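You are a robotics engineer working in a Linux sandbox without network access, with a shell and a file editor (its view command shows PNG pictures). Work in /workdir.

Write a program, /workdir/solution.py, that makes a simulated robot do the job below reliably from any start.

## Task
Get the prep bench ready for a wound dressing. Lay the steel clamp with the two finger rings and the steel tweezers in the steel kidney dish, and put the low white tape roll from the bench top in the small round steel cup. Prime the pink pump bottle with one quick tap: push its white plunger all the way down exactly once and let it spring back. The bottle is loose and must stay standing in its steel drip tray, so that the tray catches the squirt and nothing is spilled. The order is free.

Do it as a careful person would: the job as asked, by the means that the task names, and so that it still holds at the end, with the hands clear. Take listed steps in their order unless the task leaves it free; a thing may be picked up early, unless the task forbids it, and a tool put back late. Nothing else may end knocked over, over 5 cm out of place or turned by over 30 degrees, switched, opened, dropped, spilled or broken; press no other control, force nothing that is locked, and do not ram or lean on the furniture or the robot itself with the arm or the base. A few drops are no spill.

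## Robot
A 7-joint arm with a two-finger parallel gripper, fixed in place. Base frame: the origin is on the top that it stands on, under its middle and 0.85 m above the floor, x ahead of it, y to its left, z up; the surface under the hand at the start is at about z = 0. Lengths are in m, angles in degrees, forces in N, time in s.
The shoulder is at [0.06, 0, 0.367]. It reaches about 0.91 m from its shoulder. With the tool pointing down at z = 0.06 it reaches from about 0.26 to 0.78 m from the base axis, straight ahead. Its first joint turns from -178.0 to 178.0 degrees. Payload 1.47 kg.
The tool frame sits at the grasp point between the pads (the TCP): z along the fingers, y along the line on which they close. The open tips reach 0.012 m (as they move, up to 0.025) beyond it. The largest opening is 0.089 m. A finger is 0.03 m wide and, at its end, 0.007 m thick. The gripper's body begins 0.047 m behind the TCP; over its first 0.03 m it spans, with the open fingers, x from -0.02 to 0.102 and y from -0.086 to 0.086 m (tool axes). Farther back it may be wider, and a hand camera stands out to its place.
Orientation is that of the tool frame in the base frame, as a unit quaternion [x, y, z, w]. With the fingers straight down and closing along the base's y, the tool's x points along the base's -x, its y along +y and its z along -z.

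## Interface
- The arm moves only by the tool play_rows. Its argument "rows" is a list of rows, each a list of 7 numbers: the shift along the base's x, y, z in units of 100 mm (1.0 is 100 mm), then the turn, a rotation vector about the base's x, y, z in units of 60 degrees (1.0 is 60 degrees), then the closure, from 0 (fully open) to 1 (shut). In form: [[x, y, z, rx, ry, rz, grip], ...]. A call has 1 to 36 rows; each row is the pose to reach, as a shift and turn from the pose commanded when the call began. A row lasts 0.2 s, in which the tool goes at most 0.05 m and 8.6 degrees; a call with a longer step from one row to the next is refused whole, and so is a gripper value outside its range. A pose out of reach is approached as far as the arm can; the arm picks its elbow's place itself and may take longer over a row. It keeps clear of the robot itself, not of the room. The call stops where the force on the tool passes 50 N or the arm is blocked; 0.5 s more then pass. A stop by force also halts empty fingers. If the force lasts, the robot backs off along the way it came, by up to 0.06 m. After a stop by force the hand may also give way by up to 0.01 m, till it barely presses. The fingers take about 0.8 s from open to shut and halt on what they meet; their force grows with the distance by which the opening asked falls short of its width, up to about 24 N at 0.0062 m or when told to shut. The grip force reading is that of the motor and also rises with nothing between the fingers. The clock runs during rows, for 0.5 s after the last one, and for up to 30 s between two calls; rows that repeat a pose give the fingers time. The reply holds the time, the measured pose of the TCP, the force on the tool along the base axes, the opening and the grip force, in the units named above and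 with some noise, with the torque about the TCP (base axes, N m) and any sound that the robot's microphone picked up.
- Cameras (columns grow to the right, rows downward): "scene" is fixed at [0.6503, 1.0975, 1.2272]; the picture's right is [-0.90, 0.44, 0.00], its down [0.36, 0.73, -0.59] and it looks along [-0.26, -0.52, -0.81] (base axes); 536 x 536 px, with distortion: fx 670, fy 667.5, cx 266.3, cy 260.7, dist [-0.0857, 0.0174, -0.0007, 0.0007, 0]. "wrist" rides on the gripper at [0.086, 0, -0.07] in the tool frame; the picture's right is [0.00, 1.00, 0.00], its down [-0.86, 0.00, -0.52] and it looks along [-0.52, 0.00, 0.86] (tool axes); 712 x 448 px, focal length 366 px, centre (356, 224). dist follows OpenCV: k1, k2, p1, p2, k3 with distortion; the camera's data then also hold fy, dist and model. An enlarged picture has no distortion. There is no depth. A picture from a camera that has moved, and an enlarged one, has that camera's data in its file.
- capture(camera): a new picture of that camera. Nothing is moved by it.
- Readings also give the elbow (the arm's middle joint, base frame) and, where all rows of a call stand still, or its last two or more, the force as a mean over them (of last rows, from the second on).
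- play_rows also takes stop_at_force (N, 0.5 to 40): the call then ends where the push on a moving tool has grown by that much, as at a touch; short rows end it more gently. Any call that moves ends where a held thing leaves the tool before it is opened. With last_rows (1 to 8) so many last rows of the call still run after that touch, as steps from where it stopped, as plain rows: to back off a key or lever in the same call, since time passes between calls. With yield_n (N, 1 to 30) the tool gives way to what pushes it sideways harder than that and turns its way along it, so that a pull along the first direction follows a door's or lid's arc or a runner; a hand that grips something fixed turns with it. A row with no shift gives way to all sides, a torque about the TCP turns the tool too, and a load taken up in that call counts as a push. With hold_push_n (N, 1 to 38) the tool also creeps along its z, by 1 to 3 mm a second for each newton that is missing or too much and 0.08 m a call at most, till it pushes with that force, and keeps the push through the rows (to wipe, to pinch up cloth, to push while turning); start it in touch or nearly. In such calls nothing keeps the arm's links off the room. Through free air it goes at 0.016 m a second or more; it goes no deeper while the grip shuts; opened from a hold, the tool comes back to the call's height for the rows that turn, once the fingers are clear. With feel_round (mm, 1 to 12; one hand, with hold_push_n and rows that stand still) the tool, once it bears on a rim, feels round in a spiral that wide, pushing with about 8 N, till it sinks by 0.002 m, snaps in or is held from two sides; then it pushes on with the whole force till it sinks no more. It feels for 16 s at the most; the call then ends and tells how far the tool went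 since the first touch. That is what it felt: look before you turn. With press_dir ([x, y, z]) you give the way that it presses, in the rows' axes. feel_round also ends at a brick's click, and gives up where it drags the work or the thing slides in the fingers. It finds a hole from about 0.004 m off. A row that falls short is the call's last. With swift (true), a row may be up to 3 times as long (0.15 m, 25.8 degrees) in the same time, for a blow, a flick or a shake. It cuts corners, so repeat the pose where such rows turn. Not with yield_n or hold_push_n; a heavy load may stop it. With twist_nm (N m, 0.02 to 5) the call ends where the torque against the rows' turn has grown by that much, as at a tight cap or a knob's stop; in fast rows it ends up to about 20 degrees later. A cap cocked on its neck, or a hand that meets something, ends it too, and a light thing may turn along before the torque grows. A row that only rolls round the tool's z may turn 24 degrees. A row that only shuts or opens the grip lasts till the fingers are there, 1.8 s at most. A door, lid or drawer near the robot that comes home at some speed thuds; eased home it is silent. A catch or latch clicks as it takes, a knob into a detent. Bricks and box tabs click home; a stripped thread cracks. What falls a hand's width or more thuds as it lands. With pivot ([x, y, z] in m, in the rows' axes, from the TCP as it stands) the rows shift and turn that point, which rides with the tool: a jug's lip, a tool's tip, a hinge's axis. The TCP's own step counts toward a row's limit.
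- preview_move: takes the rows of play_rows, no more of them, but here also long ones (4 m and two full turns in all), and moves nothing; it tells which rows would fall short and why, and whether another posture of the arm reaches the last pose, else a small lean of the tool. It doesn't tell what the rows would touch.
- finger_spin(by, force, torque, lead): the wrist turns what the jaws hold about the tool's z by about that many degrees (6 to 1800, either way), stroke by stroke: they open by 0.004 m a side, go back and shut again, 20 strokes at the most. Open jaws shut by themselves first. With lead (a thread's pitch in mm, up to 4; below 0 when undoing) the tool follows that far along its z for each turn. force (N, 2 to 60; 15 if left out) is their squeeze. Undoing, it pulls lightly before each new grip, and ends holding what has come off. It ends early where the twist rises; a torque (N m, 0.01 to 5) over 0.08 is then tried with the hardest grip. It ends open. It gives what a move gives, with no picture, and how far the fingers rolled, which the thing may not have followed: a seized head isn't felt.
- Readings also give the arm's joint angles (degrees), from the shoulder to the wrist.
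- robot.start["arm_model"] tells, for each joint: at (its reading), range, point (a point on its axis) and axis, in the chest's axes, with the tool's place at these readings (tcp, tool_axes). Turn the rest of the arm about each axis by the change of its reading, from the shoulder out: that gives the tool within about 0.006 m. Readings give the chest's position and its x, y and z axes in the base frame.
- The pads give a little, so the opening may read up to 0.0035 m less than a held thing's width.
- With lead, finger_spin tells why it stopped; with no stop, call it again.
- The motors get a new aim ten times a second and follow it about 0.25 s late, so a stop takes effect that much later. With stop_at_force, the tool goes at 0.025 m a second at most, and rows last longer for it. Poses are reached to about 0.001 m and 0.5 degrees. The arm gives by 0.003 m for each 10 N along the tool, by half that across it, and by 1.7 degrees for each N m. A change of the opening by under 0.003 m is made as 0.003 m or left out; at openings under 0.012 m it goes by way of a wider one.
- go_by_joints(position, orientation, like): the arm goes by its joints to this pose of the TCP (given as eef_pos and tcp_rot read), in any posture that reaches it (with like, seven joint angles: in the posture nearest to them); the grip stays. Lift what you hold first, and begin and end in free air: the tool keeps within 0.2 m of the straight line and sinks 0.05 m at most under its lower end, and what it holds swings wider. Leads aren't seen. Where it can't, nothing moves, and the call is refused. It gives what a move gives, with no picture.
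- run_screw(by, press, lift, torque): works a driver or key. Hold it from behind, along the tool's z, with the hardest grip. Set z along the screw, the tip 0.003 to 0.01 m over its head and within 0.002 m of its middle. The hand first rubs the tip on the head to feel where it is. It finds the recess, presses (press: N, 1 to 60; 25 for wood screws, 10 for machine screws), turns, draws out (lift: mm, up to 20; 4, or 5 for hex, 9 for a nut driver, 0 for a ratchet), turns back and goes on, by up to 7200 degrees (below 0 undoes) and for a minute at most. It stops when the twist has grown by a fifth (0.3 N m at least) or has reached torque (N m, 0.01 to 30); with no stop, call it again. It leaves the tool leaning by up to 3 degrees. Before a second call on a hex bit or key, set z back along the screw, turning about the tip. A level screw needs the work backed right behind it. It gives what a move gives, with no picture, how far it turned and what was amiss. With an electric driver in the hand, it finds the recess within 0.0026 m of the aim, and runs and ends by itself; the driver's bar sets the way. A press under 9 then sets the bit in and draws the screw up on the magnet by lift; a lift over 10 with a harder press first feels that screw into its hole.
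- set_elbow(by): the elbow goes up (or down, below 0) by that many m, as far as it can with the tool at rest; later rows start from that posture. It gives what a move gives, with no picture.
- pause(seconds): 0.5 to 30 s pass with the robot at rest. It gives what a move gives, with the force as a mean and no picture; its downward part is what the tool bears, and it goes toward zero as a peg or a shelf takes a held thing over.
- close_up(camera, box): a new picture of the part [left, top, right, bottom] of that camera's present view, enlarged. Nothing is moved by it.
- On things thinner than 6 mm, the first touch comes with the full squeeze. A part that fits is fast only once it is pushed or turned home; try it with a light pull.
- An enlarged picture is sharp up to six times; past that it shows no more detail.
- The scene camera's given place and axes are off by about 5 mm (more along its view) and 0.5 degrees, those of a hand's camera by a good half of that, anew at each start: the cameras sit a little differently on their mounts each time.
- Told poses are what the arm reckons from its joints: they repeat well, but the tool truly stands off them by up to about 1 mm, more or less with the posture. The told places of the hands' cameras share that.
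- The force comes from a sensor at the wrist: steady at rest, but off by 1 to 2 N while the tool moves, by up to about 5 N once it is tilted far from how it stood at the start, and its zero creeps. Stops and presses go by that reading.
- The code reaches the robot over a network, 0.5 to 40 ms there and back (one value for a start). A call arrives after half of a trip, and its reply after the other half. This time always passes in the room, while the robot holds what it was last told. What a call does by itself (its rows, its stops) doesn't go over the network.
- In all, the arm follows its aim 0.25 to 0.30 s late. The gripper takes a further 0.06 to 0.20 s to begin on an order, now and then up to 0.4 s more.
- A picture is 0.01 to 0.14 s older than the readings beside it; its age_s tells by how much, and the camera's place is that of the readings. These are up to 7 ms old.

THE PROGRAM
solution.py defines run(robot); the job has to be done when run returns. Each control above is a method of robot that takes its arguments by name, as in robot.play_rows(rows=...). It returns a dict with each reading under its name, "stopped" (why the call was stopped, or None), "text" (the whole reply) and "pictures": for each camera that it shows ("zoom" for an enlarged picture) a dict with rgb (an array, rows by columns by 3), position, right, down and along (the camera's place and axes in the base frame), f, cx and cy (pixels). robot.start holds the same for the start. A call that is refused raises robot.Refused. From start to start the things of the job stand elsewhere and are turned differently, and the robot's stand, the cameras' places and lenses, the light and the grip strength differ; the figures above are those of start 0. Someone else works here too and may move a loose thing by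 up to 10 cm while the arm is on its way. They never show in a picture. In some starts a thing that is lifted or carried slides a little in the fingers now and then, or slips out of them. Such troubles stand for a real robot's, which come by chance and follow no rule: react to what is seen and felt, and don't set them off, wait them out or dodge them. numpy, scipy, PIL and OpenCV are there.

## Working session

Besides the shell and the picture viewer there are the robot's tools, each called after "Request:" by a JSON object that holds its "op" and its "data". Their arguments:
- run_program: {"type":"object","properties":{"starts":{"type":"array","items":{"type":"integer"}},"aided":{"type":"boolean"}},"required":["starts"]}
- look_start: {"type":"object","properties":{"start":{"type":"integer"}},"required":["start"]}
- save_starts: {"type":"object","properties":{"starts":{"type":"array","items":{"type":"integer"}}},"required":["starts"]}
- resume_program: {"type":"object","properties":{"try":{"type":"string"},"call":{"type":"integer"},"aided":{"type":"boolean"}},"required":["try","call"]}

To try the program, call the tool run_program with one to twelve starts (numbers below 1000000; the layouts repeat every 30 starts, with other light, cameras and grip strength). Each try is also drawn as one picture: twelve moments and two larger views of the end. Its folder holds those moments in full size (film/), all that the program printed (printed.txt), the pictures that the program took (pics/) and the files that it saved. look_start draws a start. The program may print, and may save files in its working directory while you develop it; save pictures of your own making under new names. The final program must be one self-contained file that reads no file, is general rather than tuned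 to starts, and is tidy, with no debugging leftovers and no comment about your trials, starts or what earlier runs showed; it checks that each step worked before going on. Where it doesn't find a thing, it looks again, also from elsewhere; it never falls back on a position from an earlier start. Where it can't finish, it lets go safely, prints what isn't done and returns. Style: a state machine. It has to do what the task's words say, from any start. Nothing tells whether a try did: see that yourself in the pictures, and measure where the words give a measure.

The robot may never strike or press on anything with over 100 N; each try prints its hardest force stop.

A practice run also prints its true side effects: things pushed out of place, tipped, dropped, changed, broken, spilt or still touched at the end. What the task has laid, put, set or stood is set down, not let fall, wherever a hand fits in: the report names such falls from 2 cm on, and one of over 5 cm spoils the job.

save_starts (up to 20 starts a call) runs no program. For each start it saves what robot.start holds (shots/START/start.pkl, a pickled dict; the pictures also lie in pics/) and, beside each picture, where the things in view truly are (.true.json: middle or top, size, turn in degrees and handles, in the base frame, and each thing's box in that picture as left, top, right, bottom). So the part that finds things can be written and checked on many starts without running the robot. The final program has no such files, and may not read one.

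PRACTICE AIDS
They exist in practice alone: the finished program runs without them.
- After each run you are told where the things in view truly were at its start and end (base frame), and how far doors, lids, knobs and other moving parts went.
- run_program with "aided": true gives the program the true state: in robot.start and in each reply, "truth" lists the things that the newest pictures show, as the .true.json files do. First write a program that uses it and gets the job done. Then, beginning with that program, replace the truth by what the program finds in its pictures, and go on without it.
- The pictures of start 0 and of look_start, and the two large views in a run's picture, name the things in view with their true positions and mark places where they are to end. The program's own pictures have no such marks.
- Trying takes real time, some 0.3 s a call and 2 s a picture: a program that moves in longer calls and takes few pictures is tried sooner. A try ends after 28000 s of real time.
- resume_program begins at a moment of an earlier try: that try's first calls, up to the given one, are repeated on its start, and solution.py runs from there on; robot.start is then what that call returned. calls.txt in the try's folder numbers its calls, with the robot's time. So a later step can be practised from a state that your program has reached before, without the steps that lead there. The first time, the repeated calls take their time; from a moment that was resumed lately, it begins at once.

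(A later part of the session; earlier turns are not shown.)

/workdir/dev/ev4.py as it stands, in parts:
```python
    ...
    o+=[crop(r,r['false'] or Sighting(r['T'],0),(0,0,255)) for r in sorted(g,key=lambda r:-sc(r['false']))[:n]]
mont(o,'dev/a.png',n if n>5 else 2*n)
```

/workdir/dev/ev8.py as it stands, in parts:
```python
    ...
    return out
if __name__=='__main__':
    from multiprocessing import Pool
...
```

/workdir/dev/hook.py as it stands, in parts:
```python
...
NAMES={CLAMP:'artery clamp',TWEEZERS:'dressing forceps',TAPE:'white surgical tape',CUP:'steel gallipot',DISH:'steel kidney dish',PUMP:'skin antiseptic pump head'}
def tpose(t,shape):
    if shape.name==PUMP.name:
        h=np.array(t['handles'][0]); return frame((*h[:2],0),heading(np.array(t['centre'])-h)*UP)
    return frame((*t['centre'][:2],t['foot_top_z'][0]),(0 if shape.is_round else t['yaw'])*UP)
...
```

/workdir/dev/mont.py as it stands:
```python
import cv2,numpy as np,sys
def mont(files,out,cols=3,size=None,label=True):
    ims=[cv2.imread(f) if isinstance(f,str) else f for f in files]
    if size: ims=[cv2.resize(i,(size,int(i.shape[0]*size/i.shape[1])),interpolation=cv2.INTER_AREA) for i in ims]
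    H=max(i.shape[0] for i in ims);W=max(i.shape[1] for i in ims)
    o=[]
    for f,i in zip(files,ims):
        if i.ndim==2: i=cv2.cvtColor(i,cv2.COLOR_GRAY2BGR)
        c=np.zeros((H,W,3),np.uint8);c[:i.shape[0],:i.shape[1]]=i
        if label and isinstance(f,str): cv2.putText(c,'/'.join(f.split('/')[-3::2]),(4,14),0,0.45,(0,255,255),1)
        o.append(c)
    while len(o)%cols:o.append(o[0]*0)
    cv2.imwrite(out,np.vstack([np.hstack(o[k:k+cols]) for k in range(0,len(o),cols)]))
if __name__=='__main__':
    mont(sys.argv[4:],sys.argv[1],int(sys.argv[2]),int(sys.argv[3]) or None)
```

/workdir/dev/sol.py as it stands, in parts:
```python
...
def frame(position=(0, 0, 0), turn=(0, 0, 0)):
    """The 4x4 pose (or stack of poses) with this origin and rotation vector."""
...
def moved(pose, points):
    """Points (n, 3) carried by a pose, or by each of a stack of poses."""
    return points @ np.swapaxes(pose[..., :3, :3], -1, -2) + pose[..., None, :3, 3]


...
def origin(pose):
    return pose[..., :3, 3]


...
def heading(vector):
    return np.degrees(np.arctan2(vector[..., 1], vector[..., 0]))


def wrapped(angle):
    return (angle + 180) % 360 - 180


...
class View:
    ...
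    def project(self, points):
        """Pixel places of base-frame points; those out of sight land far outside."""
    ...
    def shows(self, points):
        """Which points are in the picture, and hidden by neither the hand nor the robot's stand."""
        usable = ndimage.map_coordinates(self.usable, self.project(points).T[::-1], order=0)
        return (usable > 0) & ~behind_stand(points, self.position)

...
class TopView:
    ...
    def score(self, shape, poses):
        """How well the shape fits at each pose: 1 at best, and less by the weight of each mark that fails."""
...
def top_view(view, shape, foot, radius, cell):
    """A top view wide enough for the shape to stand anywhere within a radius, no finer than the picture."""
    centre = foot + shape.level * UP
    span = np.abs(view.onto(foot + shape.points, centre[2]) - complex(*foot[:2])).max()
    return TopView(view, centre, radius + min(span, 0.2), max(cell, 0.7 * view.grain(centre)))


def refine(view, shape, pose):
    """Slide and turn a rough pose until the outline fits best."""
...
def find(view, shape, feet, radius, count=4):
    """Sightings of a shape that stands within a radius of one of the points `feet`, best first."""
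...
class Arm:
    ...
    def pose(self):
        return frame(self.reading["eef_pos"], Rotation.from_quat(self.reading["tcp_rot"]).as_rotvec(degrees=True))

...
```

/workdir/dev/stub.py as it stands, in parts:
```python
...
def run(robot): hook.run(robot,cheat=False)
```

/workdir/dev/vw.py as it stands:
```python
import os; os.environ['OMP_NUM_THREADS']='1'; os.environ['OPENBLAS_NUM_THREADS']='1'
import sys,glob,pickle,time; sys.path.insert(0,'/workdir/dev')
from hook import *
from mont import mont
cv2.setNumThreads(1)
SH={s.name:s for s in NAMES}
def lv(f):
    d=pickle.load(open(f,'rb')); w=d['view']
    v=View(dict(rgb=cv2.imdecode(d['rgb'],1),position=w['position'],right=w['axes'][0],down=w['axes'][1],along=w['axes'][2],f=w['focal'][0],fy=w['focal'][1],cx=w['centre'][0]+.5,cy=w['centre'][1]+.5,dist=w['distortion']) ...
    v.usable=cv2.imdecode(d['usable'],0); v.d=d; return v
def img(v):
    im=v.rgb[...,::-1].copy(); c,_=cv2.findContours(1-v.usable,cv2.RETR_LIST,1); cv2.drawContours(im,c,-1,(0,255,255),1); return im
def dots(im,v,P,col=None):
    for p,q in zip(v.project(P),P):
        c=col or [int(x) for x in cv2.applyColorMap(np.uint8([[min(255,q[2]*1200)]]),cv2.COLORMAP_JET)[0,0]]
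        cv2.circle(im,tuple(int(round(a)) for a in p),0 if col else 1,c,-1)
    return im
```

Request:
{"op": "run_program", "data": {"starts": [26,27,24,29,22,20,23], "aided": true}}

```text
start 26: the program ran to its end; ended at 567 s after 444 calls; force stops 0; side effects: none; picture: runs/025_start26/film.png
truly, at the start (base frame, m): artery clamp middle [0.124, 0.165, 0.003], turned 97.0 degrees; steel kidney dish middle [0.32, 0.557, 0.019], turned 47.0 degrees; dressing forceps middle [0.293, 0.335, 0.004], turned 29.0 degrees; white surgical tape middle [0.399, 0.315, 0.013], turned -85.0 degrees; steel gallipot middle [0.206, 0.388, 0.021], turned 84.0 degrees; skin antiseptic pump head middle [0.587, 0.531, 0.188], slid to -0.0 (shut 0.0, open 0.018)
truly, at the end (base frame, m): artery clamp middle [0.124, 0.165, 0.003], turned 97.0 degrees; steel kidney dish middle [0.324, 0.554, 0.019], turned 46.0 degrees; dressing forceps middle [0.328, 0.552, 0.007], turned 48.0 degrees; white surgical tape middle [0.206, 0.388, 0.017], turned 67.0 degrees; steel gallipot middle [0.206, 0.388, 0.021], turned 84.0 degrees; skin antiseptic pump head middle [0.587, 0.531, 0.188], slid to -0.0 (shut 0.0, open 0.018); dosing pump start key middle [0.127, 0.715, 0.14], slid to -0.0 (shut 0.0, open 0.004); specimen pot cap middle [0.452, 0.707, 0.063], turned 45.0 degrees; saline tank lid middle [0.022, 0.747, 0.323], turned to -0.0 degrees (shut 0.0, open 105.0); specimen pot middle [0.452, 0.707, 0.033], turned 45.0 degrees; saline dosing pump middle [0.096, 0.679, 0.16], turned 45.0 degrees; one percent lidocaine vial middle [0.099, 0.325, 0.03], turned 55.0 degrees; skin antiseptic pump middle [0.601, 0.545, 0.082], turned -45.0 degrees; beige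 surgical tape middle [0.488, 0.333, 0.013], turned -45.0 degrees; vortex speed dial middle [-0.017, 0.443, 0.046], turned to 0.0 degrees (shut 0.0, open 200.0); steel instrument tray middle [0.58, 0.524, 0.012], turned 45.0 degrees
truly, parts that move: skin antiseptic pump head slides from 0 (shut) to 18 (open) mm: -0 at the start, -0 to 9.9 on the way, -0 at the end; dosing pump start key slides from 0 (shut) to 4 (open) mm: -0 at the start, -0 to -0 on the way, -0 at the end; saline tank lid turns from 0 (shut) to 105 (open) degrees: -0 at the start, -0 to -0 on the way, -0 at the end; dermatoscope button slides from 0 (shut) to 4 (open) mm: -0 at the start, -0 to -0 on the way, -0 at the end; label print key slides from 0 (shut) to 4 (open) mm: -0 at the start, -0 to -0 on the way, -0 at the end; vortex speed dial turns from 0 (shut) to 200 (open) degrees: 0 at the start, 0 to 0 on the way, 0 at the end; label printer lid turns from 0 (shut) to 100 (open) degrees: -0 at the start, -0 to -0 on the way, -0 at the end; vortex mixer switch turns from -7 (shut) to 7 (open) degrees: -7 at the start, -7 to -7 on the way, -7 at the end
Done: lay the tweezers in the kidney dish.
NOT done: lay the clamp in the kidney dish; the clamp lies too far under the robot's plate.
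Done: put the white tape roll in the steel cup.
Done: prime the pump bottle.

start 27: the program ran to its end; ended at 329 s after 252 calls; force stops 1, the hardest at 50 N; side effects: none; picture: runs/025_start27/film.png
truly, at the start (base frame, m): artery clamp middle [0.236, 0.193, 0.003], turned -12.0 degrees; steel kidney dish middle [0.321, 0.558, 0.019], turned 43.0 degrees; dressing forceps middle [0.39, 0.25, 0.004], turned -100.0 degrees; white surgical tape middle [0.291, 0.302, 0.013], turned 125.0 degrees; steel gallipot middle [0.09, 0.416, 0.021], turned -40.0 degrees; skin antiseptic pump head middle [0.623, 0.566, 0.188], slid to -0.0 (shut 0.0, open 0.018); electrode box middle [-0.111, 0.612, 0.585], turned 44.0 degrees; formalin pot middle [-0.188, 0.514, 0.554], turned 58.0 degrees; chlorhexidine bottle middle [-0.018, 0.691, 0.595], turned 42.0 degrees; formalin pot middle [-0.251, 0.451, 0.554], turned 37.0 degrees; saline tank lid middle [0.058, 0.782, 0.323], turned to -0.0 degrees (shut 0.0, open 105.0); formalin pot middle [-0.308, 0.391, 0.554], turned 38.0 degrees; vortex speed dial middle [0.019, 0.479, 0.046], turned to 0.0 degrees (shut 0.0, open 200.0); vortex mixer switch middle [-0.022, 0.444, 0.046], turned to -7.0 degrees (shut -7.0, open 7.0); vortex mixer middle [-0.053, 0.52, 0.062], turned 45.0 degrees; dosing pump volume dial middle [0.01, 0.69, 0.1], turned to 0.0 degrees (shut 0.0, open 240.0)
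truly, at the end (base frame, m): artery clamp middle [0.322, 0.573, 0.008], turned 48.0 degrees; steel kidney dish middle [0.32, 0.559, 0.019], turned 43.0 degrees; dressing forceps middle [0.323, 0.556, 0.016], turned -138.0 degrees; white surgical tape middle [0.091, 0.417, 0.017], turned 159.0 degrees; steel gallipot middle [0.09, 0.416, 0.021], turned -40.0 degrees; skin antiseptic pump head middle [0.623, 0.567, 0.188], slid to -0.0 (shut 0.0, open 0.018); dosing pump start key middle [0.162, 0.75, 0.14], slid to -0.0 (shut 0.0, open 0.004); saline tank lid middle [0.058, 0.782, 0.323], turned to -0.0 degrees (shut 0.0, open 105.0); saline dosing pump middle [0.131, 0.715, 0.16], turned 45.0 degrees; specimen pot cap middle [0.488, 0.743, 0.063], turned 45.0 degrees; one percent lidocaine vial middle [0.134, 0.361, 0.03], turned 55.0 degrees; vortex speed dial middle [0.019, 0.479, 0.046], turned to 0.0 degrees (shut 0.0, open 200.0); specimen pot middle [0.488, 0.743, 0.033], turned 45.0 degrees; vortex mixer switch middle [-0.022, 0.444, 0.046], turned to -7.0 degrees (shut -7.0, open 7.0); two percent lidocaine vial middle [0.049, 0.347, 0.03], turned 35.0 degrees; vortex mixer middle [-0.053, 0.52, 0.062], turned 45.0 degrees
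truly, parts that move: skin antiseptic pump head slides from 0 (shut) to 18 (open) mm: -0 at the start, -0 to 2.2 on the way, -0 at the end; saline tank lid turns from 0 (shut) to 105 (open) degrees: -0 at the start, -0 to -0 on the way, -0 at the end; vortex speed dial turns from 0 (shut) to 200 (open) degrees: 0 at the start, 0 to 0 on the way, 0 at the end; vortex mixer switch turns from -7 (shut) to 7 (open) degrees: -7 at the start, -7 to -7 on the way, -7 at the end; dosing pump volume dial turns from 0 (shut) to 240 (open) degrees: 0 at the start, 0 to 0 on the way, 0 at the end; dosing pump start key slides from 0 (shut) to 4 (open) mm: -0 at the start, -0 to -0 on the way, -0 at the end; label printer lid turns from 0 (shut) to 100 (open) degrees: -0 at the start, -0 to -0 on the way, -0 at the end; top dressing drawer slides from 0 (shut) to 400 (open) mm: 0 at the start, 0 to 0 on the way, 0 at the end
Done: lay the tweezers in the kidney dish.
Done: lay the clamp in the kidney dish.
Done: put the white tape roll in the steel cup.
Done: prime the pump bottle.

start 24: the program ran to its end; ended at 329 s after 259 calls; force stops 0; side effects: none; picture: runs/025_start24/film.png
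truly, at the start (base frame, m): artery clamp middle [0.12, -0.387, 0.003], turned 6.0 degrees; steel kidney dish middle [0.173, -0.535, 0.019], turned 16.0 degrees; dressing forceps middle [0.087, -0.198, 0.004], turned -11.0 degrees; white surgical tape middle [0.006, -0.561, 0.013], turned 84.0 degrees; steel gallipot middle [0.297, -0.333, 0.021], turned -82.0 degrees; skin antiseptic pump head middle [0.01, -0.791, 0.188], slid to -0.0 (shut 0.0, open 0.018); saline tank lid middle [0.562, -0.544, 0.323], turned to -0.0 degrees (shut 0.0, open 105.0); dosing pump start key middle [0.465, -0.595, 0.14], slid to -0.0 (shut 0.0, open 0.004); chlorhexidine bottle middle [0.551, -0.426, 0.595], turned -93.0 degrees; one percent lidocaine vial middle [0.21, -0.3, 0.03], turned -80.0 degrees; vortex speed dial middle [0.375, -0.302, 0.046], turned to 0.0 degrees (shut 0.0, open 200.0); electrode box middle [0.561, -0.305, 0.585], turned -91.0 degrees; dosing pump volume dial middle [0.53, -0.445, 0.1], turned to 0.0 degrees (shut 0.0, open 240.0); vortex mixer switch middle [0.379, -0.248, 0.046], turned to -7.0 degrees (shut -7.0, open 7.0); two percent lidocaine vial middle [0.26, -0.23, 0.03], turned -100.0 degrees; saline dosing pump middle [0.462, -0.548, 0.16], turned -90.0 degrees
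truly, at the end (base frame, m): artery clamp middle [0.178, -0.526, 0.008], turned 22.0 degrees; steel kidney dish middle [0.169, -0.538, 0.019], turned 17.0 degrees; dressing forceps middle [0.167, -0.547, 0.015], turned 16.0 degrees; white surgical tape middle [0.297, -0.334, 0.017], turned 134.0 degrees; steel gallipot middle [0.297, -0.333, 0.021], turned -82.0 degrees; skin antiseptic pump head middle [0.01, -0.794, 0.188], slid to -0.0 (shut 0.0, open 0.018); one percent lidocaine vial middle [0.21, -0.3, 0.03], turned -80.0 degrees; dosing pump start key middle [0.465, -0.595, 0.14], slid to -0.0 (shut 0.0, open 0.004); beige surgical tape middle [-0.06, -0.58, 0.013], turned 180.0 degrees; vortex speed dial middle [0.375, -0.302, 0.046], turned to 0.0 degrees (shut 0.0, open 200.0); two percent lidocaine vial middle [0.26, -0.23, 0.03], turned -100.0 degrees; saline tank lid middle [0.562, -0.544, 0.323], turned to -0.0 degrees (shut 0.0, open 105.0); specimen pot cap middle [0.23, -0.82, 0.063], turned -90.0 degrees; vortex mixer switch middle [0.379, -0.248, 0.046], turned to -7.0 degrees (shut -7.0, open 7.0); skin antiseptic pump middle [0.01, -0.813, 0.082], turned 180.0 degrees; specimen pot middle [0.23, -0.82, 0.033], turned -90.0 degrees
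truly, parts that move: skin antiseptic pump head slides from 0 (shut) to 18 (open) mm: -0 at the start, -0 to 8.6 on the way, -0 at the end; saline tank lid turns from 0 (shut) to 105 (open) degrees: -0 at the start, -0 to -0 on the way, -0 at the end; dosing pump start key slides from 0 (shut) to 4 (open) mm: -0 at the start, -0 to -0 on the way, -0 at the end; vortex speed dial turns from 0 (shut) to 200 (open) degrees: 0 at the start, 0 to 0 on the way, 0 at the end; dosing pump volume dial turns from 0 (shut) to 240 (open) degrees: 0 at the start, 0 to 0 on the way, 0 at the end; vortex mixer switch turns from -7 (shut) to 7 (open) degrees: -7 at the start, -7 to -7 on the way, -7 at the end; dermatoscope button slides from 0 (shut) to 4 (open) mm: -0 at the start, -0 to -0 on the way, -0 at the end; label print key slides from 0 (shut) to 4 (open) mm: -0 at the start, -0 to -0 on the way, -0 at the end
Done: lay the tweezers in the kidney dish.
Done: lay the clamp in the kidney dish.
Done: put the white tape roll in the steel cup.
Done: prime the pump bottle.

start 29: the program ran to its end; ended at 288 s after 212 calls; force stops 0; side effects: none; picture: runs/025_start29/film.png
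truly, at the start (base frame, m): artery clamp middle [0.189, 0.093, 0.003], turned 12.0 degrees; steel kidney dish middle [0.67, 0.168, 0.019], turned 2.0 degrees; dressing forceps middle [0.286, 0.035, 0.004], turned 86.0 degrees; white surgical tape middle [0.647, 0.074, 0.013], turned -24.0 degrees; steel gallipot middle [0.49, -0.005, 0.021], turned 37.0 degrees; skin antiseptic pump head middle [0.841, -0.04, 0.188], slid to -0.0 (shut 0.0, open 0.018); cefazolin vial middle [0.19, 0.18, 0.029], turned 0.0 degrees; two percent lidocaine vial middle [0.28, 0.21, 0.03], turned -10.0 degrees; one percent lidocaine vial middle [0.35, 0.16, 0.03], turned 10.0 degrees; balance tube middle [-0.085, 0.219, 0.057], turned 74.0 degrees; analyser run key middle [0.145, 0.34, 0.055], slid to -0.0 (shut 0.0, open 0.004); vortex mixer switch middle [0.298, 0.329, 0.046], turned to -7.0 degrees (shut -7.0, open 7.0); blood tube middle [-0.145, 0.213, 0.056], turned 42.0 degrees; blue tube rack middle [-0.13, 0.213, 0.025], turned 1.0 degrees; vortex speed dial middle [0.352, 0.325, 0.046], turned to 0.0 degrees (shut 0.0, open 200.0); blood tube middle [-0.205, 0.211, 0.056], turned 2.0 degrees
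truly, at the end (base frame, m): artery clamp middle [0.659, 0.175, 0.013], turned 179.0 degrees; steel kidney dish middle [0.67, 0.168, 0.019], turned 3.0 degrees; dressing forceps middle [0.672, 0.164, 0.007], turned -177.0 degrees; white surgical tape middle [0.49, -0.006, 0.017], turned -118.0 degrees; steel gallipot middle [0.49, -0.005, 0.021], turned 37.0 degrees; skin antiseptic pump head middle [0.841, -0.04, 0.188], slid to -0.0 (shut 0.0, open 0.018); skin antiseptic pump middle [0.86, -0.04, 0.082], turned -90.0 degrees; steel instrument tray middle [0.83, -0.04, 0.012], turned 0.0 degrees; specimen pot cap middle [0.87, 0.18, 0.063], turned 0.0 degrees; beige surgical tape middle [0.63, -0.11, 0.013], turned -90.0 degrees; specimen pot middle [0.87, 0.18, 0.033], turned 0.0 degrees; dermatoscope button middle [1.03, 0.192, 0.1], slid to -0.0 (shut 0.0, open 0.004); dermatoscope middle [1.03, 0.21, 0.089], turned 0.0 degrees
truly, parts that move: skin antiseptic pump head slides from 0 (shut) to 18 (open) mm: -0 at the start, -0 to 3 on the way, -0 at the end; analyser run key slides from 0 (shut) to 4 (open) mm: -0 at the start, -0 to -0 on the way, -0 at the end; vortex mixer switch turns from -7 (shut) to 7 (open) degrees: -7 at the start, -7 to -7 on the way, -7 at the end; vortex speed dial turns from 0 (shut) to 200 (open) degrees: 0 at the start, 0 to 0 on the way, 0 at the end; dosing pump start key slides from 0 (shut) to 4 (open) mm: -0 at the start, -0 to -0 on the way, -0 at the end; label print key slides from 0 (shut) to 4 (open) mm: -0 at the start, -0 to -0 on the way, -0 at the end; label printer lid turns from 0 (shut) to 100 (open) degrees: -0 at the start, -0 to -0 on the way, -0 at the end; dermatoscope button slides from 0 (shut) to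 4 (open) mm: -0 at the start, -0 to -0 on the way, -0 at the end
Done: lay the tweezers in the kidney dish.
Done: lay the clamp in the kidney dish.
Done: put the white tape roll in the steel cup.
Done: prime the pump bottle.

start 22: the program ran to its end; ended at 590 s after 445 calls; force stops 4, the hardest at 61 N; side effects: charger was pushed out of place; picture: runs/025_start22/film.png
truly, at the start (base frame, m): artery clamp middle [1.194, -0.046, 0.003], turned -98.0 degrees; steel kidney dish middle [0.852, -0.167, 0.019], turned 177.0 degrees; dressing forceps middle [1.034, -0.022, 0.004], turned -89.0 degrees; white surgical tape middle [0.963, 0.068, 0.013], turned 119.0 degrees; steel gallipot middle [0.921, -0.046, 0.021], turned -33.0 degrees; skin antiseptic pump head middle [0.659, 0.04, 0.188], slid to -0.0 (shut 0.0, open 0.018); contact gel bottle middle [0.17, -0.31, 0.08], turned -180.0 degrees; theatre cap box middle [0.392, -0.521, 0.575], turned 180.0 degrees; vein finder button middle [0.332, -0.467, 0.126], slid to -0.0 (shut 0.0, open 0.004); vein finder middle [0.332, -0.485, 0.114], turned 180.0 degrees; gel warmer switch middle [0.17, -0.399, 0.028], turned to -7.0 degrees (shut -7.0, open 7.0); dermatoscope button middle [0.47, -0.192, 0.1], slid to -0.0 (shut 0.0, open 0.004); swab scale middle [0.325, -0.23, 0.009], turned -180.0 degrees; dermatoscope middle [0.47, -0.21, 0.089], turned -180.0 degrees; swab scale tare button middle [0.27, -0.144, 0.019], slid to -0.0 (shut 0.0, open 0.002); gel warmer middle [0.15, -0.468, 0.057], turned -180.0 degrees
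truly, at the end (base frame, m): artery clamp middle [1.194, -0.046, 0.003], turned -98.0 degrees; steel kidney dish middle [0.852, -0.167, 0.019], turned 177.0 degrees; dressing forceps middle [1.034, -0.022, 0.004], turned -89.0 degrees; white surgical tape middle [0.963, 0.068, 0.013], turned 119.0 degrees; steel gallipot middle [0.921, -0.046, 0.021], turned -33.0 degrees; skin antiseptic pump head middle [0.659, 0.04, 0.188], slid to -0.0 (shut 0.0, open 0.018); skin antiseptic pump middle [0.64, 0.04, 0.082], turned 90.0 degrees; steel instrument tray middle [0.67, 0.04, 0.012], turned 180.0 degrees; specimen pot cap middle [0.63, -0.18, 0.063], turned 180.0 degrees; dermatoscope button middle [0.47, -0.192, 0.1], slid to -0.0 (shut 0.0, open 0.004); specimen pot middle [0.63, -0.18, 0.033], turned -180.0 degrees; beige surgical tape middle [0.87, 0.11, 0.013], turned 90.0 degrees; dermatoscope middle [0.47, -0.21, 0.089], turned -180.0 degrees
truly, parts that move: skin antiseptic pump head slides from 0 (shut) to 18 (open) mm: -0 at the start, -0 to 6 on the way, -0 at the end; vein finder button slides from 0 (shut) to 4 (open) mm: -0 at the start, -0 to 0.2 on the way, -0 at the end; gel warmer switch turns from -7 (shut) to 7 (open) degrees: -7 at the start, -7 to -7 on the way, -7 at the end; dermatoscope button slides from 0 (shut) to 4 (open) mm: -0 at the start, -0 to -0 on the way, -0 at the end; swab scale tare button slides from 0 (shut) to 2 (open) mm: -0 at the start, -0 to -0 on the way, -0 at the end; dosing pump start key slides from 0 (shut) to 4 (open) mm: -0 at the start, -0 to -0 on the way, -0 at the end; saline tank lid turns from 0 (shut) to 105 (open) degrees: -0 at the start, -0 to -0 on the way, -0 at the end; label print key slides from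 0 (shut) to 4 (open) mm: -0 at the start, -0 to -0 on the way, -0 at the end
NOT done: lay the tweezers in the kidney dish; stopped in row 30: the force on the tool passed its limit at 61 N (the readings are from after the stop); the commanded pose is now the measured one.
NOT done: lay the clamp in the kidney dish; the clamp is nowhere to be seen.
NOT done: put the white tape roll in the steel cup; the place is out of reach, or there is no clear way to it.
Done: prime the pump bottle.

start 20: the program ran to its end; ended at 274 s after 225 calls; force stops 0; side effects: none; picture: runs/025_start20/film.png
truly, at the start (base frame, m): artery clamp middle [0.18, 0.257, 0.003], turned -148.0 degrees; steel kidney dish middle [0.32, 0.628, 0.019], turned 47.0 degrees; dressing forceps middle [0.365, 0.386, 0.004], turned -68.0 degrees; white surgical tape middle [0.35, 0.53, 0.013], turned 150.0 degrees; steel gallipot middle [0.195, 0.518, 0.021], turned 134.0 degrees; skin antiseptic pump head middle [0.587, 0.602, 0.188], slid to -0.0 (shut 0.0, open 0.018); electrode box middle [-0.146, 0.647, 0.585], turned 44.0 degrees; vortex speed dial middle [-0.017, 0.514, 0.046], turned to 0.0 degrees (shut 0.0, open 200.0); vortex mixer switch middle [-0.058, 0.479, 0.046], turned to -7.0 degrees (shut -7.0, open 7.0); two percent lidocaine vial middle [0.014, 0.382, 0.03], turned 35.0 degrees; one percent lidocaine vial middle [0.099, 0.396, 0.03], turned 55.0 degrees; chlorhexidine bottle middle [-0.053, 0.726, 0.595], turned 42.0 degrees; vortex mixer middle [-0.089, 0.555, 0.062], turned 45.0 degrees; cefazolin vial middle [-0.028, 0.297, 0.029], turned 45.0 degrees; analyser run key middle [-0.173, 0.378, 0.055], slid to -0.0 (shut 0.0, open 0.004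); saline tank lid middle [0.022, 0.817, 0.323], turned to -0.0 degrees (shut 0.0, open 105.0)
truly, at the end (base frame, m): artery clamp middle [0.311, 0.625, 0.013], turned -139.0 degrees; steel kidney dish middle [0.325, 0.627, 0.019], turned 45.0 degrees; dressing forceps middle [0.329, 0.625, 0.007], turned -135.0 degrees; white surgical tape middle [0.196, 0.518, 0.017], turned -180.0 degrees; steel gallipot middle [0.195, 0.518, 0.021], turned 134.0 degrees; skin antiseptic pump head middle [0.587, 0.602, 0.188], slid to -0.0 (shut 0.0, open 0.018); dosing pump start key middle [0.127, 0.785, 0.14], slid to -0.0 (shut 0.0, open 0.004); specimen pot cap middle [0.452, 0.778, 0.063], turned 45.0 degrees; specimen pot middle [0.452, 0.778, 0.033], turned 45.0 degrees; saline tank lid middle [0.022, 0.817, 0.323], turned to -0.0 degrees (shut 0.0, open 105.0); skin antiseptic pump middle [0.601, 0.616, 0.082], turned -45.0 degrees; beige surgical tape middle [0.488, 0.403, 0.013], turned -45.0 degrees; one percent lidocaine vial middle [0.099, 0.396, 0.03], turned 55.0 degrees; saline dosing pump middle [0.096, 0.75, 0.16], turned 45.0 degrees; steel instrument tray middle [0.58, 0.594, 0.012], turned 45.0 degrees; vortex speed dial middle [-0.017, 0.514, 0.046], turned to 0.0 degrees (shut 0.0, open 200.0)
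truly, parts that move: skin antiseptic pump head slides from 0 (shut) to 18 (open) mm: -0 at the start, -0 to 6.8 on the way, -0 at the end; vortex speed dial turns from 0 (shut) to 200 (open) degrees: 0 at the start, 0 to 0 on the way, 0 at the end; vortex mixer switch turns from -7 (shut) to 7 (open) degrees: -7 at the start, -7 to -7 on the way, -7 at the end; analyser run key slides from 0 (shut) to 4 (open) mm: -0 at the start, -0 to -0 on the way, -0 at the end; saline tank lid turns from 0 (shut) to 105 (open) degrees: -0 at the start, -0 to -0 on the way, -0 at the end; dosing pump start key slides from 0 (shut) to 4 (open) mm: -0 at the start, -0 to -0 on the way, -0 at the end; dermatoscope button slides from 0 (shut) to 4 (open) mm: -0 at the start, -0 to -0 on the way, -0 at the end; top dressing drawer slides from 0 (shut) to 400 (open) mm: 0 at the start, 0 to 0 on the way, 0 at the end
Done: lay the tweezers in the kidney dish.
Done: lay the clamp in the kidney dish.
Done: put the white tape roll in the steel cup.
Done: prime the pump bottle.

start 23: the program ran to its end; ended at 249 s after 196 calls; force stops 0; side effects: none; picture: runs/025_start23/film.png
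truly, at the start (base frame, m): artery clamp middle [0.264, 0.164, 0.003], turned 88.0 degrees; steel kidney dish middle [0.289, 0.548, 0.019], turned -133.0 degrees; dressing forceps middle [0.432, 0.299, 0.004], turned -149.0 degrees; white surgical tape middle [0.388, 0.429, 0.013], turned -43.0 degrees; steel gallipot middle [0.312, 0.344, 0.021], turned -95.0 degrees; skin antiseptic pump head middle [0.623, 0.566, 0.188], slid to -0.0 (shut 0.0, open 0.018)
truly, at the end (base frame, m): artery clamp middle [0.297, 0.548, 0.013], turned 43.0 degrees; steel kidney dish middle [0.285, 0.547, 0.019], turned -134.0 degrees; dressing forceps middle [0.283, 0.551, 0.007], turned -135.0 degrees; white surgical tape middle [0.311, 0.344, 0.017], turned -107.0 degrees; steel gallipot middle [0.312, 0.345, 0.021], turned -95.0 degrees; skin antiseptic pump head middle [0.623, 0.567, 0.188], slid to -0.0 (shut 0.0, open 0.018); skin antiseptic pump middle [0.636, 0.58, 0.082], turned -45.0 degrees; specimen pot cap middle [0.488, 0.743, 0.063], turned 45.0 degrees; steel instrument tray middle [0.615, 0.559, 0.012], turned 45.0 degrees; specimen pot middle [0.488, 0.743, 0.033], turned 45.0 degrees; beige surgical tape middle [0.523, 0.368, 0.013], turned -45.0 degrees; dermatoscope button middle [0.592, 0.864, 0.1], slid to -0.0 (shut 0.0, open 0.004); dermatoscope middle [0.579, 0.877, 0.089], turned 45.0 degrees
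truly, parts that move: skin antiseptic pump head slides from 0 (shut) to 18 (open) mm: -0 at the start, -0 to 10.1 on the way, -0 at the end; dosing pump start key slides from 0 (shut) to 4 (open) mm: -0 at the start, -0 to -0 on the way, -0 at the end; vortex speed dial turns from 0 (shut) to 200 (open) degrees: 0 at the start, 0 to 0 on the way, 0 at the end; vortex mixer switch turns from -7 (shut) to 7 (open) degrees: -7 at the start, -7 to -7 on the way, -7 at the end; top dressing drawer slides from 0 (shut) to 400 (open) mm: 0 at the start, 0 to 0 on the way, 0 at the end; top drug drawer slides from 0 (shut) to 400 (open) mm: 0 at the start, 0 to 0 on the way, 0 at the end; dosing pump volume dial turns from 0 (shut) to 240 (open) degrees: 0 at the start, 0 to 0 on the way, 0 at the end; analyser run key slides from 0 (shut) to 4 (open) mm: -0 at the start, -0 to -0 on the way, -0 at the end
Done: lay the tweezers in the kidney dish.
Done: lay the clamp in the kidney dish.
Done: put the white tape roll in the steel cup.
Done: prime the pump bottle.
```

```bash
cd /workdir; for s in 26 27 24 29 20 23; do echo "== $s"; grep -E "survey tweezers|spot tweezers|note tweezers|SETBACK|STATE (search|rake)" runs/025_start$s/log.txt | cut -c1-150; done
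```

```text
== 26
STATE survey tweezers
   survey tweezers [[], [(0.37)]]
   note tweezers [0.538 0.202 0.   ] -13 err [ 244.5 -132.9    0. ] -42 view 2
   spot tweezers []
SETBACK inspect tweezers the tweezers is not where it was thought to be
STATE search tweezers
STATE survey tweezers
   survey tweezers [[], [(0.38)]]
   note tweezers [0.54  0.208 0.   ] -6 err [ 247.5 -127.     0. ] -35 view 8
   spot tweezers []
SETBACK inspect tweezers the tweezers is not where it was thought to be
STATE rake clamp
STATE rake clamp
STATE rake clamp
STATE search tweezers
STATE survey tweezers
   survey tweezers [[], [(0.37)]]
   note tweezers [0.538 0.202 0.   ] -13 err [ 244.5 -132.9    0. ] -42 view 52
   spot tweezers []
SETBACK inspect tweezers the tweezers is not where it was thought to be
STATE search tweezers
STATE survey tweezers
   survey tweezers [[(0.81)], [(0.37)]]
   note tweezers [0.292 0.335 0.   ] 29 err [-0.8 -0.2  0. ] 0 view 58
STATE rake clamp
STATE rake clamp
STATE rake clamp
   spot tweezers [(0.67)]
   note tweezers [0.289 0.334 0.   ] -149 err [-3.7 -0.6  0. ] -178 view 83
   spot tweezers [(0.87)]
   note tweezers [0.29  0.329 0.   ] 29 err [-3.5 -6.1  0. ] 0 view 86
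STATE rake clamp
STATE rake clamp
STATE rake clamp
== 27
STATE survey tweezers
   survey tweezers [[(0.26)], []]
   note tweezers [0.149 0.77  0.   ] 49 err [-241.   519.8    0. ] 149 view 2
   spot tweezers []
SETBACK inspect tweezers the tweezers is not where it was thought to be
STATE search tweezers
STATE survey tweezers
   survey tweezers [[], []]
STATE search tweezers
STATE survey tweezers
   survey tweezers [[], []]
STATE search tweezers
STATE survey tweezers
   survey tweezers [[], []]
STATE search tweezers
STATE survey tweezers
   survey tweezers [[], []]
STATE search tweezers
STATE survey tweezers
   survey tweezers [[(0.58)], []]
   note tweezers [0.387 0.266 0.   ] -99 err [-2.7 15.6  0. ] 1 view 42
   spot tweezers [(0.6), (0.48)]
   note tweezers [0.386 0.251 0.   ] -100 err [-3.6  1.1  0. ] 0 view 46
   spot tweezers [(0.71)]
   note tweezers [0.387 0.249 0.   ] -101 err [-2.5 -1.3  0. ] -1 view 49
== 24
STATE survey tweezers
   survey tweezers [[], []]
STATE search tweezers
STATE survey tweezers
   survey tweezers [[(0.51)], []]
   note tweezers [ 0.009 -0.665  0.   ] -1 err [ -77.7 -466.8    0. ] 10 view 4
   spot tweezers [(0.55)]
   note tweezers [ 0.013 -0.663  0.   ] 176 err [ -74.5 -465.1    0. ] -173 view 8
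   spot tweezers [(0.61)]
   note tweezers [ 0.015 -0.662  0.   ] 178 err [ -71.8 -463.9    0. ] -171 view 11
SETBACK grasp tweezers the fingers met something on their way down to the tweezers
   spot tweezers [(0.51)]
   note tweezers [ 0.006 -0.67   0.   ] -179 err [ -81.3 -471.9    0. ] -168 view 15
   spot tweezers [(0.69)]
   note tweezers [ 0.012 -0.661  0.   ] 179 err [ -74.9 -462.8    0. ] -170 view 18
SETBACK grasp tweezers the fingers met something on their way down to the tweezers
   spot tweezers []
SETBACK inspect tweezers the tweezers is not where it was thought to be
STATE search tweezers
STATE survey tweezers
   survey tweezers [[(0.74)], [(0.23), (0.17)]]
   note tweezers [ 0.089 -0.199  0.   ] -11 err [ 1.6 -1.5  0. ] 0 view 50
   spot tweezers [(0.58), (0.53)]
   note tweezers [ 0.098 -0.199  0.   ] -10 err [11.3 -0.9  0. ] 1 view 54
   spot tweezers [(0.6)]
   note tweezers [ 0.089 -0.198  0.   ] -13 err [ 2.5 -0.3  0. ] -2 view 57
== 29
STATE survey tweezers
   survey tweezers [[], [(0.44)]]
   note tweezers [0.299 0.037 0.   ] 85 err [12.6  1.7  0. ] -1 view 2
   spot tweezers [(0.67)]
   note tweezers [0.289 0.039 0.   ] 86 err [3.1 3.7 0. ] 0 view 6
   spot tweezers [(0.87)]
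   note tweezers [0.289 0.035 0.   ] 86 err [2.5 0.5 0. ] 0 view 9
SETBACK grasp clamp the fingers met something on their way down to the clamp
SETBACK grasp white tape roll the fingers met something on their way down to the white tape roll
== 20
STATE survey tweezers
   survey tweezers [[(0.79)], [(0.21), (0.2)]]
   note tweezers [0.368 0.386 0.   ] -67 err [ 2.9 -0.   0. ] 1 view 2
   spot tweezers [(0.81)]
   note tweezers [0.368 0.384 0.   ] -68 err [ 3.1 -1.7  0. ] 0 view 6
   spot tweezers [(0.91), (0.7)]
   note tweezers [0.368 0.383 0.   ] -68 err [ 3.4 -3.5  0. ] 0 view 9
SETBACK carry clamp the place is out of reach, or there is no clear way to it
SETBACK carry clamp the place is out of reach, or there is no clear way to it
SETBACK carry clamp the place is out of reach, or there is no clear way to it
== 23
STATE survey tweezers
   survey tweezers [[(0.88)], [(0.85), (0.2), (0.19)]]
   note tweezers [0.436 0.3   0.   ] -149 err [4.1 1.2 0. ] 0 view 2
   spot tweezers [(0.78)]
   note tweezers [0.434 0.298 0.   ] -149 err [ 2.1 -1.1  0. ] 0 view 6
   spot tweezers [(0.84)]
   note tweezers [0.429 0.296 0.   ] -149 err [-2.8 -2.9  0. ] 0 view 9
SETBACK grasp white tape roll the fingers did not get hold of the white tape roll
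```

```bash
cd /workdir && for s in 26 27 24 22; do echo "== $s"; grep -E "^   (survey|note)" runs/025_start$s/log.txt | head -13 | cut -c1-130; done; cat dev/ev4.py
cat > dev/crop.py <<'E'
"""crops round the true tweezers with per-mark scores"""
from vw import *
def parts(v,sh,pose):
    top=sol.top_view(v,sh,origin(pose),0.015,0.7*MM)
    return [round(float(top.score(replace(sh,marks=[m]),pose[None])[0]-1),2) for m in sh.marks]
def crop(v,pose,half=0.12,n=300,lev=0.004):
    s=np.linspace(-half,half,n); x,y=np.meshgrid(s,s[n//4:3*n//4])
    P=moved(pose,np.stack([x,-y,np.full_like(x,lev)],-1).reshape(-1,3)); px=v.project(P).reshape(*x.shape,2).astype(np.float32)
    return cv2.remap(img(v),px,None,cv2.INTER_CUBIC)
if __name__=='__main__':
    ims=[]
    for f in sys.argv[1:]:
        v=lv(f); t=v.d['truth'].get(NAMES[TWEEZERS]); T=tpose(t,TWEEZERS)
        if v.shows(moved(T,TWEEZERS.body)).mean()<0.5: continue
        S=[s for s in sol.find(v,TWEEZERS,origin(T),0.04,6) if abs(wrapped(2*(heading(s.pose[:3,0])-heading(T[:3,0]))))<20] or [sol.refine(v,TWEEZERS,T)]
        im=crop(v,S[0].pose,n=340)
        cv2.putText(im,f.split('/')[1][4:]+' '+f.split('/')[-1][:8]+f' {S[0].score:.2f}',(2,12),0,0.42,(0,0,255),1)
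        cv2.putText(im,str(parts(v,TWEEZERS,S[0].pose)),(2,164),0,0.42,(0,0,255),1); ims.append(im)
    mont(ims,'dev/a.png',4)
E
python3 - <<'E'
import subprocess,glob
F=sum([sorted(glob.glob(f'runs/025_start{s}/views/*survey*')) for s in (26,27,24,29,20)],[])
subprocess.run(['python3','dev/crop.py']+F)
E
```

```text
== 26
   survey pump bottle [[(0.39)], [(0.66)]]
   note pump bottle [0.604 0.547 0.   ] -135 err [2.6 2.4 0. ] 0 view 2
   survey kidney dish [[], [(0.72)]]
   note kidney dish [0.312 0.559 0.   ] 47 err [-7.9  2.   0. ] 0 view 2
   survey steel cup [[], [(0.8)]]
   note steel cup [0.198 0.388 0.   ] 0 err [-7.6  0.1  0. ] 0 view 2
   survey white tape roll [[(0.96)], [(0.94)]]
   note white tape roll [0.403 0.318 0.   ] 0 err [4.1 3.2 0. ] 0 view 2
   survey clamp [[], [(0.84)]]
   note clamp [0.113 0.163 0.   ] 96 err [-10.5  -1.7   0. ] -1 view 2
   survey tweezers [[], [(0.37)]]
   note tweezers [0.538 0.202 0.   ] -13 err [ 244.5 -132.9    0. ] -42 view 2
   note kidney dish [0.323 0.56  0.   ] 47 err [3.3 3.  0. ] 0 view 3
== 27
   survey pump bottle [[], [(0.67)]]
   note pump bottle [0.629 0.569 0.   ] -135 err [ -6.7 -10.7   0. ] -2 view 2
   survey kidney dish [[(0.56)], [(0.66)]]
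   note kidney dish [0.321 0.552 0.   ] 42 err [ 0.2 -5.9  0. ] -1 view 2
   survey steel cup [[(0.76)], [(0.75)]]
   note steel cup [0.09  0.412 0.   ] 0 err [ 0.2 -4.2  0. ] 0 view 2
   survey white tape roll [[(0.76)], [(0.86)]]
   note white tape roll [0.291 0.296 0.   ] 0 err [-0.3 -5.9  0. ] 0 view 2
   survey clamp [[(0.79)], [(0.7)]]
   note clamp [0.236 0.186 0.   ] -12 err [ 0.1 -7.2  0. ] 0 view 2
   survey tweezers [[(0.26)], []]
   note tweezers [0.149 0.77  0.   ] 49 err [-241.   519.8    0. ] 149 view 2
   note kidney dish [0.319 0.555 0.   ] 43 err [-2.  -3.2  0. ] 0 view 3
== 24
   survey pump bottle [[], [(0.67)]]
   note pump bottle [ 0.01  -0.826  0.   ] 89 err [ -0.3 -15.9   0. ] -1 view 2
   survey kidney dish [[], [(0.77)]]
   note kidney dish [ 0.174 -0.552  0.   ] 15 err [  1.3 -17.4   0. ] -1 view 2
   survey steel cup [[(0.87)], [(0.86)]]
   note steel cup [ 0.295 -0.335  0.   ] 0 err [-1.7 -2.1  0. ] 0 view 2
   survey white tape roll [[], [(0.95)]]
   note white tape roll [ 0.008 -0.578  0.   ] 0 err [  2.  -17.1   0. ] 0 view 2
   survey clamp [[], [(0.64)]]
   note clamp [ 0.122 -0.406  0.   ] 8 err [  2.5 -18.5   0. ] 2 view 2
   survey tweezers [[], []]
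   survey tweezers [[(0.51)], []]
   note tweezers [ 0.009 -0.665  0.   ] -1 err [ -77.7 -466.8    0. ] 10 view 4
== 22
   survey pump bottle [[], [(0.45)]]
   note pump bottle [0.645 0.033 0.   ] 0 err [ 4.5 -6.6  0. ] 0 view 2
   survey kidney dish [[(0.72)], [(0.9), (0.41)]]
   note kidney dish [ 0.854 -0.167  0.   ] 177 err [ 2.4 -0.   0. ] 0 view 2
   survey steel cup [[(0.67)], [(0.91)]]
   note steel cup [ 0.921 -0.047  0.   ] 0 err [ 0.3 -1.3  0. ] 0 view 2
   survey white tape roll [[], [(0.95)]]
   note white tape roll [0.967 0.062 0.   ] 0 err [ 3.5 -5.9  0. ] 0 view 2
   survey clamp [[], []]
   survey tweezers [[(0.28)], [(0.31), (0.13)]]
   note tweezers [ 0.38  -0.433  0.   ] -176 err [-653.6 -411.1    0. ] -87 view 2
   note kidney dish [ 0.85  -0.167  0.   ] 177 err [-1.6  0.   0. ] 0 view 3
   note tweezers [ 0.33  -0.342  0.   ] -4 err [-704.4 -320.4    0. ] 85 view 6
"""worst cases: python3 dev/ev4.py mode n [shape or cat filters]"""
from ev3 import *
def crop(r,x,col,sz=150):
    v=lv(r['f']); sh=SH[r['shape']]; px=v.project(moved(x.pose,sh.outline().points)); c=px.mean(0); rr=max(22,np.abs(px-c).max()*1.5)
    k=sz/2/rr; M=np.array([[k,0,sz/2-k*c[0]],[0,k,sz/2-k*c[1]]]); im=cv2.warpAffine(cv2.GaussianBlur(img(v),(0,0),max(.3,.4/k)),M,(sz,sz))
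    for p in px[::5]: cv2.circle(im,tuple(int(a) for a in np.round((p-c)*k+sz/2)),0,col,-1)
    p=r['f'].split('/'); cv2.putText(im,f"{p[1][9:]}/{p[3][1:7]} {x.score:.2f}",(2,12),0,0.4,col,1)
    top=sol.top_view(v,sh,origin(x.pose),0.015,0.0007); part=sh
    cv2.putText(im,' '.join(f'{100*(1+(top.score(replace(sh,marks=[m]),x.pose[None])[0]-1)/m.weight):.0f}' for m in part.marks),(2,sz-4),0,0.4,(0,255,255),1); return im
R=pickle.load(open(f'dev/res_{sys.argv[1]}.pkl','rb')); n=int(sys.argv[2]); o=[]
for name in SH:
    g=[r for r in R if r['shape']==name and all(any(b in r['shape']+r['cat'] for b in a.split(',')) if a[0]!='!' else a[1:] not in r['cat'] for a in sys.argv[3:])]
    if not g: continue
    o+=[crop(r,r['true'] or Sighting(r['T'],0),(0,255,0)) for r in sorted((r for r in g if sys.argv[1]!='far' or r['vis']>.95),key=lambda r:sc(r['true']))[:n]]
    o+=[crop(r,r['false'] or Sighting(r['T'],0),(0,0,255)) for r in sorted(g,key=lambda r:-sc(r['false']))[:n]]
mont(o,'dev/a.png',n if n>5 else 2*n)
```

View /workdir/dev/a.png

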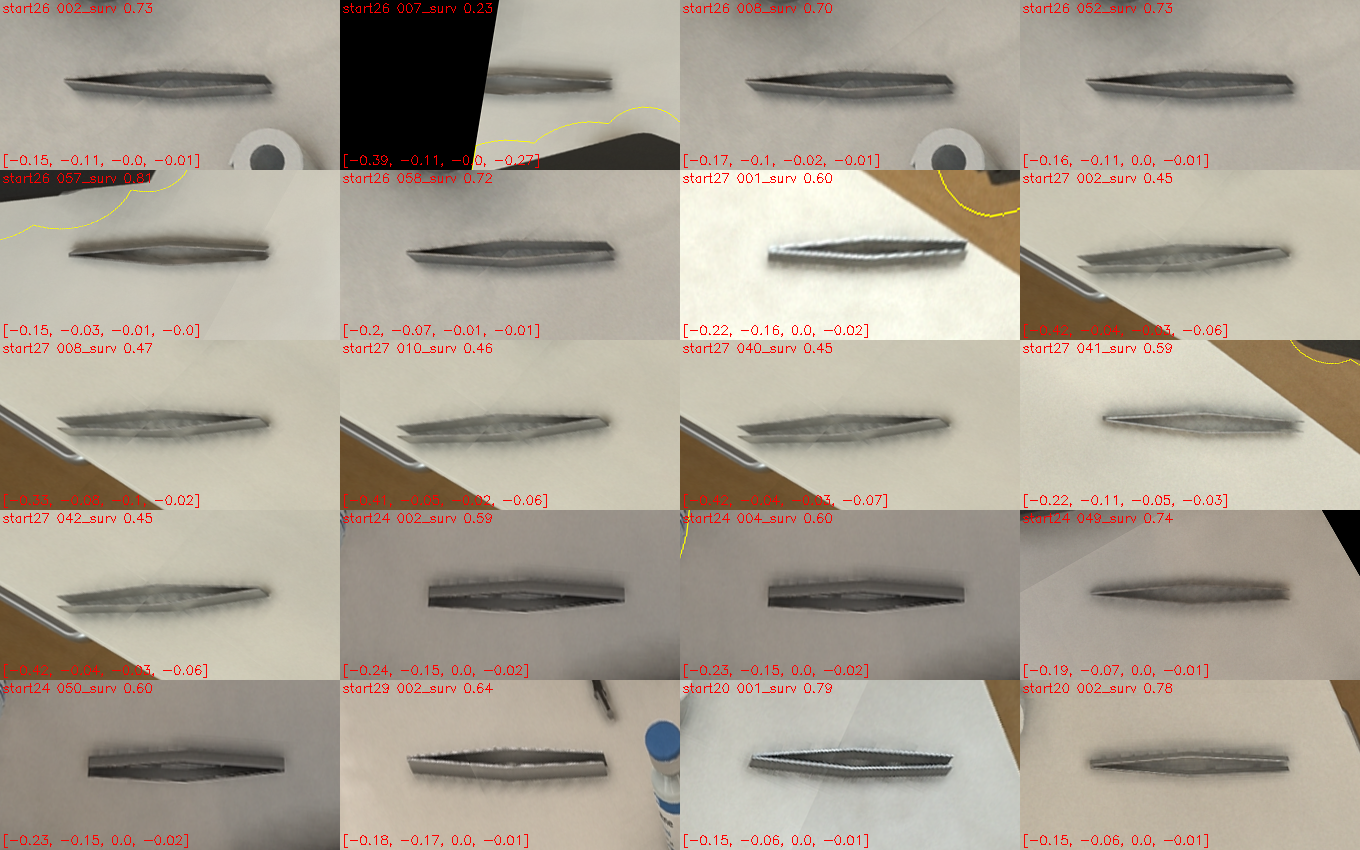

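```bash
cd /workdir && python3 - <<'E'
import sys; sys.path.insert(0,'dev')
from crop import *
ims=[]
for s,n,p,y in [(24,3,(0.009,-0.665),-1),(24,8,(0.013,-0.663),176),(24,11,(0.015,-0.662),178),(24,15,(0.006,-0.67),-179),(24,18,(0.012,-0.661),179),(26,2,(0.538,0.202),-13),(27,1,(0.149,0.77),49),(22,2,(0.38,-0.433),-176),(22,1,(0.38,-0.433),-176),(22,6,(0.33,-0.342),-4)]:
    f=glob.glob(f'runs/025_start{s}/views/{n:03d}*')[0]; v=lv(f); S=sol.refine(v,TWEEZERS,frame((*p,0),y*UP))
    im=crop(v,S.pose,n=340)
    cv2.putText(im,f.split('/')[1][4:]+' '+f.split('/')[-1][:8]+f' {S.score:.2f}',(2,12),0,0.42,(0,0,255),1)
    cv2.putText(im,str(parts(v,TWEEZERS,S.pose)),(2,164),0,0.42,(0,0,255),1); ims.append(im)
mont(ims,'dev/a.png',4)
E
grep -E "tweezers|SETBACK|stopped" runs/025_start22/log.txt | cut -c1-170 | head -70
```

```text
STATE survey tweezers
   survey tweezers [[(0.28)], [(0.31), (0.13)]]
   note tweezers [ 0.38  -0.433  0.   ] -176 err [-653.6 -411.1    0. ] -87 view 2
STATE choose tweezers
STATE inspect tweezers
   spot tweezers [(0.41)]
   note tweezers [ 0.33  -0.342  0.   ] -4 err [-704.4 -320.4    0. ] 85 view 6
STATE approach tweezers
   spot tweezers [(0.45)]
   note tweezers [ 0.321 -0.345  0.   ] -1 err [-712.8 -322.8    0. ] 88 view 9
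STATE grasp tweezers
  play_rows n=25 t=63.9 p=[0.3496, -0.3455, 0.0464] F=[-0.4, 0.1, 0.8] w=0.037 q=[-51, 37, 6, 116, -25, 45, 156] stopped in row 14: the force on the tool changed by as mu
SETBACK grasp tweezers the fingers met something on their way down to the tweezers
STATE recover tweezers
STATE choose tweezers
STATE inspect tweezers
   spot tweezers [(0.29)]
   note tweezers [ 0.373 -0.429  0.   ] 0 err [-660.8 -406.6    0. ] 89 view 13
STATE approach tweezers
   spot tweezers [(0.34)]
   note tweezers [ 0.369 -0.435  0.   ] -1 err [-665.1 -413.4    0. ] 88 view 16
   spot tweezers [(0.31)]
   note tweezers [ 0.371 -0.435  0.   ] 0 err [-662.6 -412.9    0. ] 89 view 17
  play_rows n=14 t=105.6 p=[0.4095, -0.4565, 0.1176] F=[-5.9, 2.4, 3.5] w=0.0396 q=[113, -52, -150, 80, -41, 76, -10] stopped in row 14: the force on the tool passed its 
SETBACK approach tweezers stopped in row 14: the force on the tool passed its limit at 50 N (the readings are from after the stop); the commanded pose is now the measured
STATE recover tweezers
  play_rows n=3 t=106.8 p=[0.4197, -0.4543, 0.1445] F=[-3.8, 2.1, 1.6] w=0.0393 q=[115, -52, -149, 75, -40, 82, -12] stopped in row 3: the arm was blocked (hand on someth
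STATE choose tweezers
STATE inspect tweezers
  play_rows n=26 t=108.9 p=[0.4077, -0.4403, 0.15] F=[-3.4, 1.6, 0.6] w=0.0888 q=[116, -47, -153, 82, -35, 78, -12] stopped in row 3: the arm was blocked (hand on somethi
SETBACK inspect tweezers stopped in row 3: the arm was blocked (hand on something outside); the commanded pose is now the measured one
STATE recover tweezers
  play_rows n=3 t=109.8 p=[0.4063, -0.4366, 0.1505] F=[-3.8, 1.7, 1.4] w=0.0888 q=[115, -47, -152, 83, -36, 78, -11] stopped in row 2: the arm was blocked (hand on someth
STATE choose tweezers
SETBACK approach white tape roll the place is out of reach, or there is no clear way to it
SETBACK approach white tape roll the place is out of reach, or there is no clear way to it
SETBACK approach white tape roll the place is out of reach, or there is no clear way to it
  play_rows n=2 t=223.9 p=[0.6392, 0.0395, 0.2206] F=[-0.4, -0.1, 6.6] w=0.0 q=[6, 16, -2, 126, 4, 10, -4] stopped in row 2: the force on the tool passed its limit at 50 
STATE inspect tweezers
   spot tweezers [(0.26)]
   note tweezers [ 0.436 -0.449  0.   ] -180 err [-598.4 -427.2    0. ] -91 view 51
STATE approach tweezers
   spot tweezers [(0.29)]
   note tweezers [ 0.45  -0.456  0.   ] -178 err [-584.4 -434.2    0. ] -89 view 54
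   spot tweezers [(0.25)]
   note tweezers [ 0.454 -0.454  0.   ] -178 err [-580.2 -432.2    0. ] -89 view 55
   spot tweezers []
SETBACK approach tweezers the tweezers has been moved
STATE recover tweezers
STATE choose tweezers
STATE inspect tweezers
  play_rows n=24 t=271.8 p=[0.4263, -0.4318, 0.1494] F=[0.3, -0.2, 0.2] w=0.0888 q=[-83, 48, 48, 93, -45, 69, -32] stopped in row 3: the arm was blocked; the commanded po
SETBACK inspect tweezers stopped in row 3: the arm was blocked; the commanded pose is now the measured one
STATE recover tweezers
  play_rows n=4 t=272.9 p=[0.4222, -0.4207, 0.1507] F=[0.3, 0.1, 0.2] w=0.0888 q=[-83, 48, 48, 92, -43, 71, -34] stopped in row 4: the arm was blocked (forearm on somethi
STATE choose tweezers
STATE inspect tweezers
   spot tweezers []
SETBACK inspect tweezers the tweezers is not where it was thought to be
STATE recover tweezers
STATE choose tweezers
SETBACK approach white tape roll the place is out of reach, or there is no clear way to it
SETBACK approach white tape roll the place is out of reach, or there is no clear way to it
SETBACK approach white tape roll the place is out of reach, or there is no clear way to it
STATE search tweezers
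STATE survey tweezers
   survey tweezers [[], [(0.13)]]
   note tweezers [-1.000e-03 -1.056e+00  0.000e+00] -137 err [-1035.4 -1033.8     0. ] -48 view 86
STATE choose tweezers
STATE inspect tweezers
```

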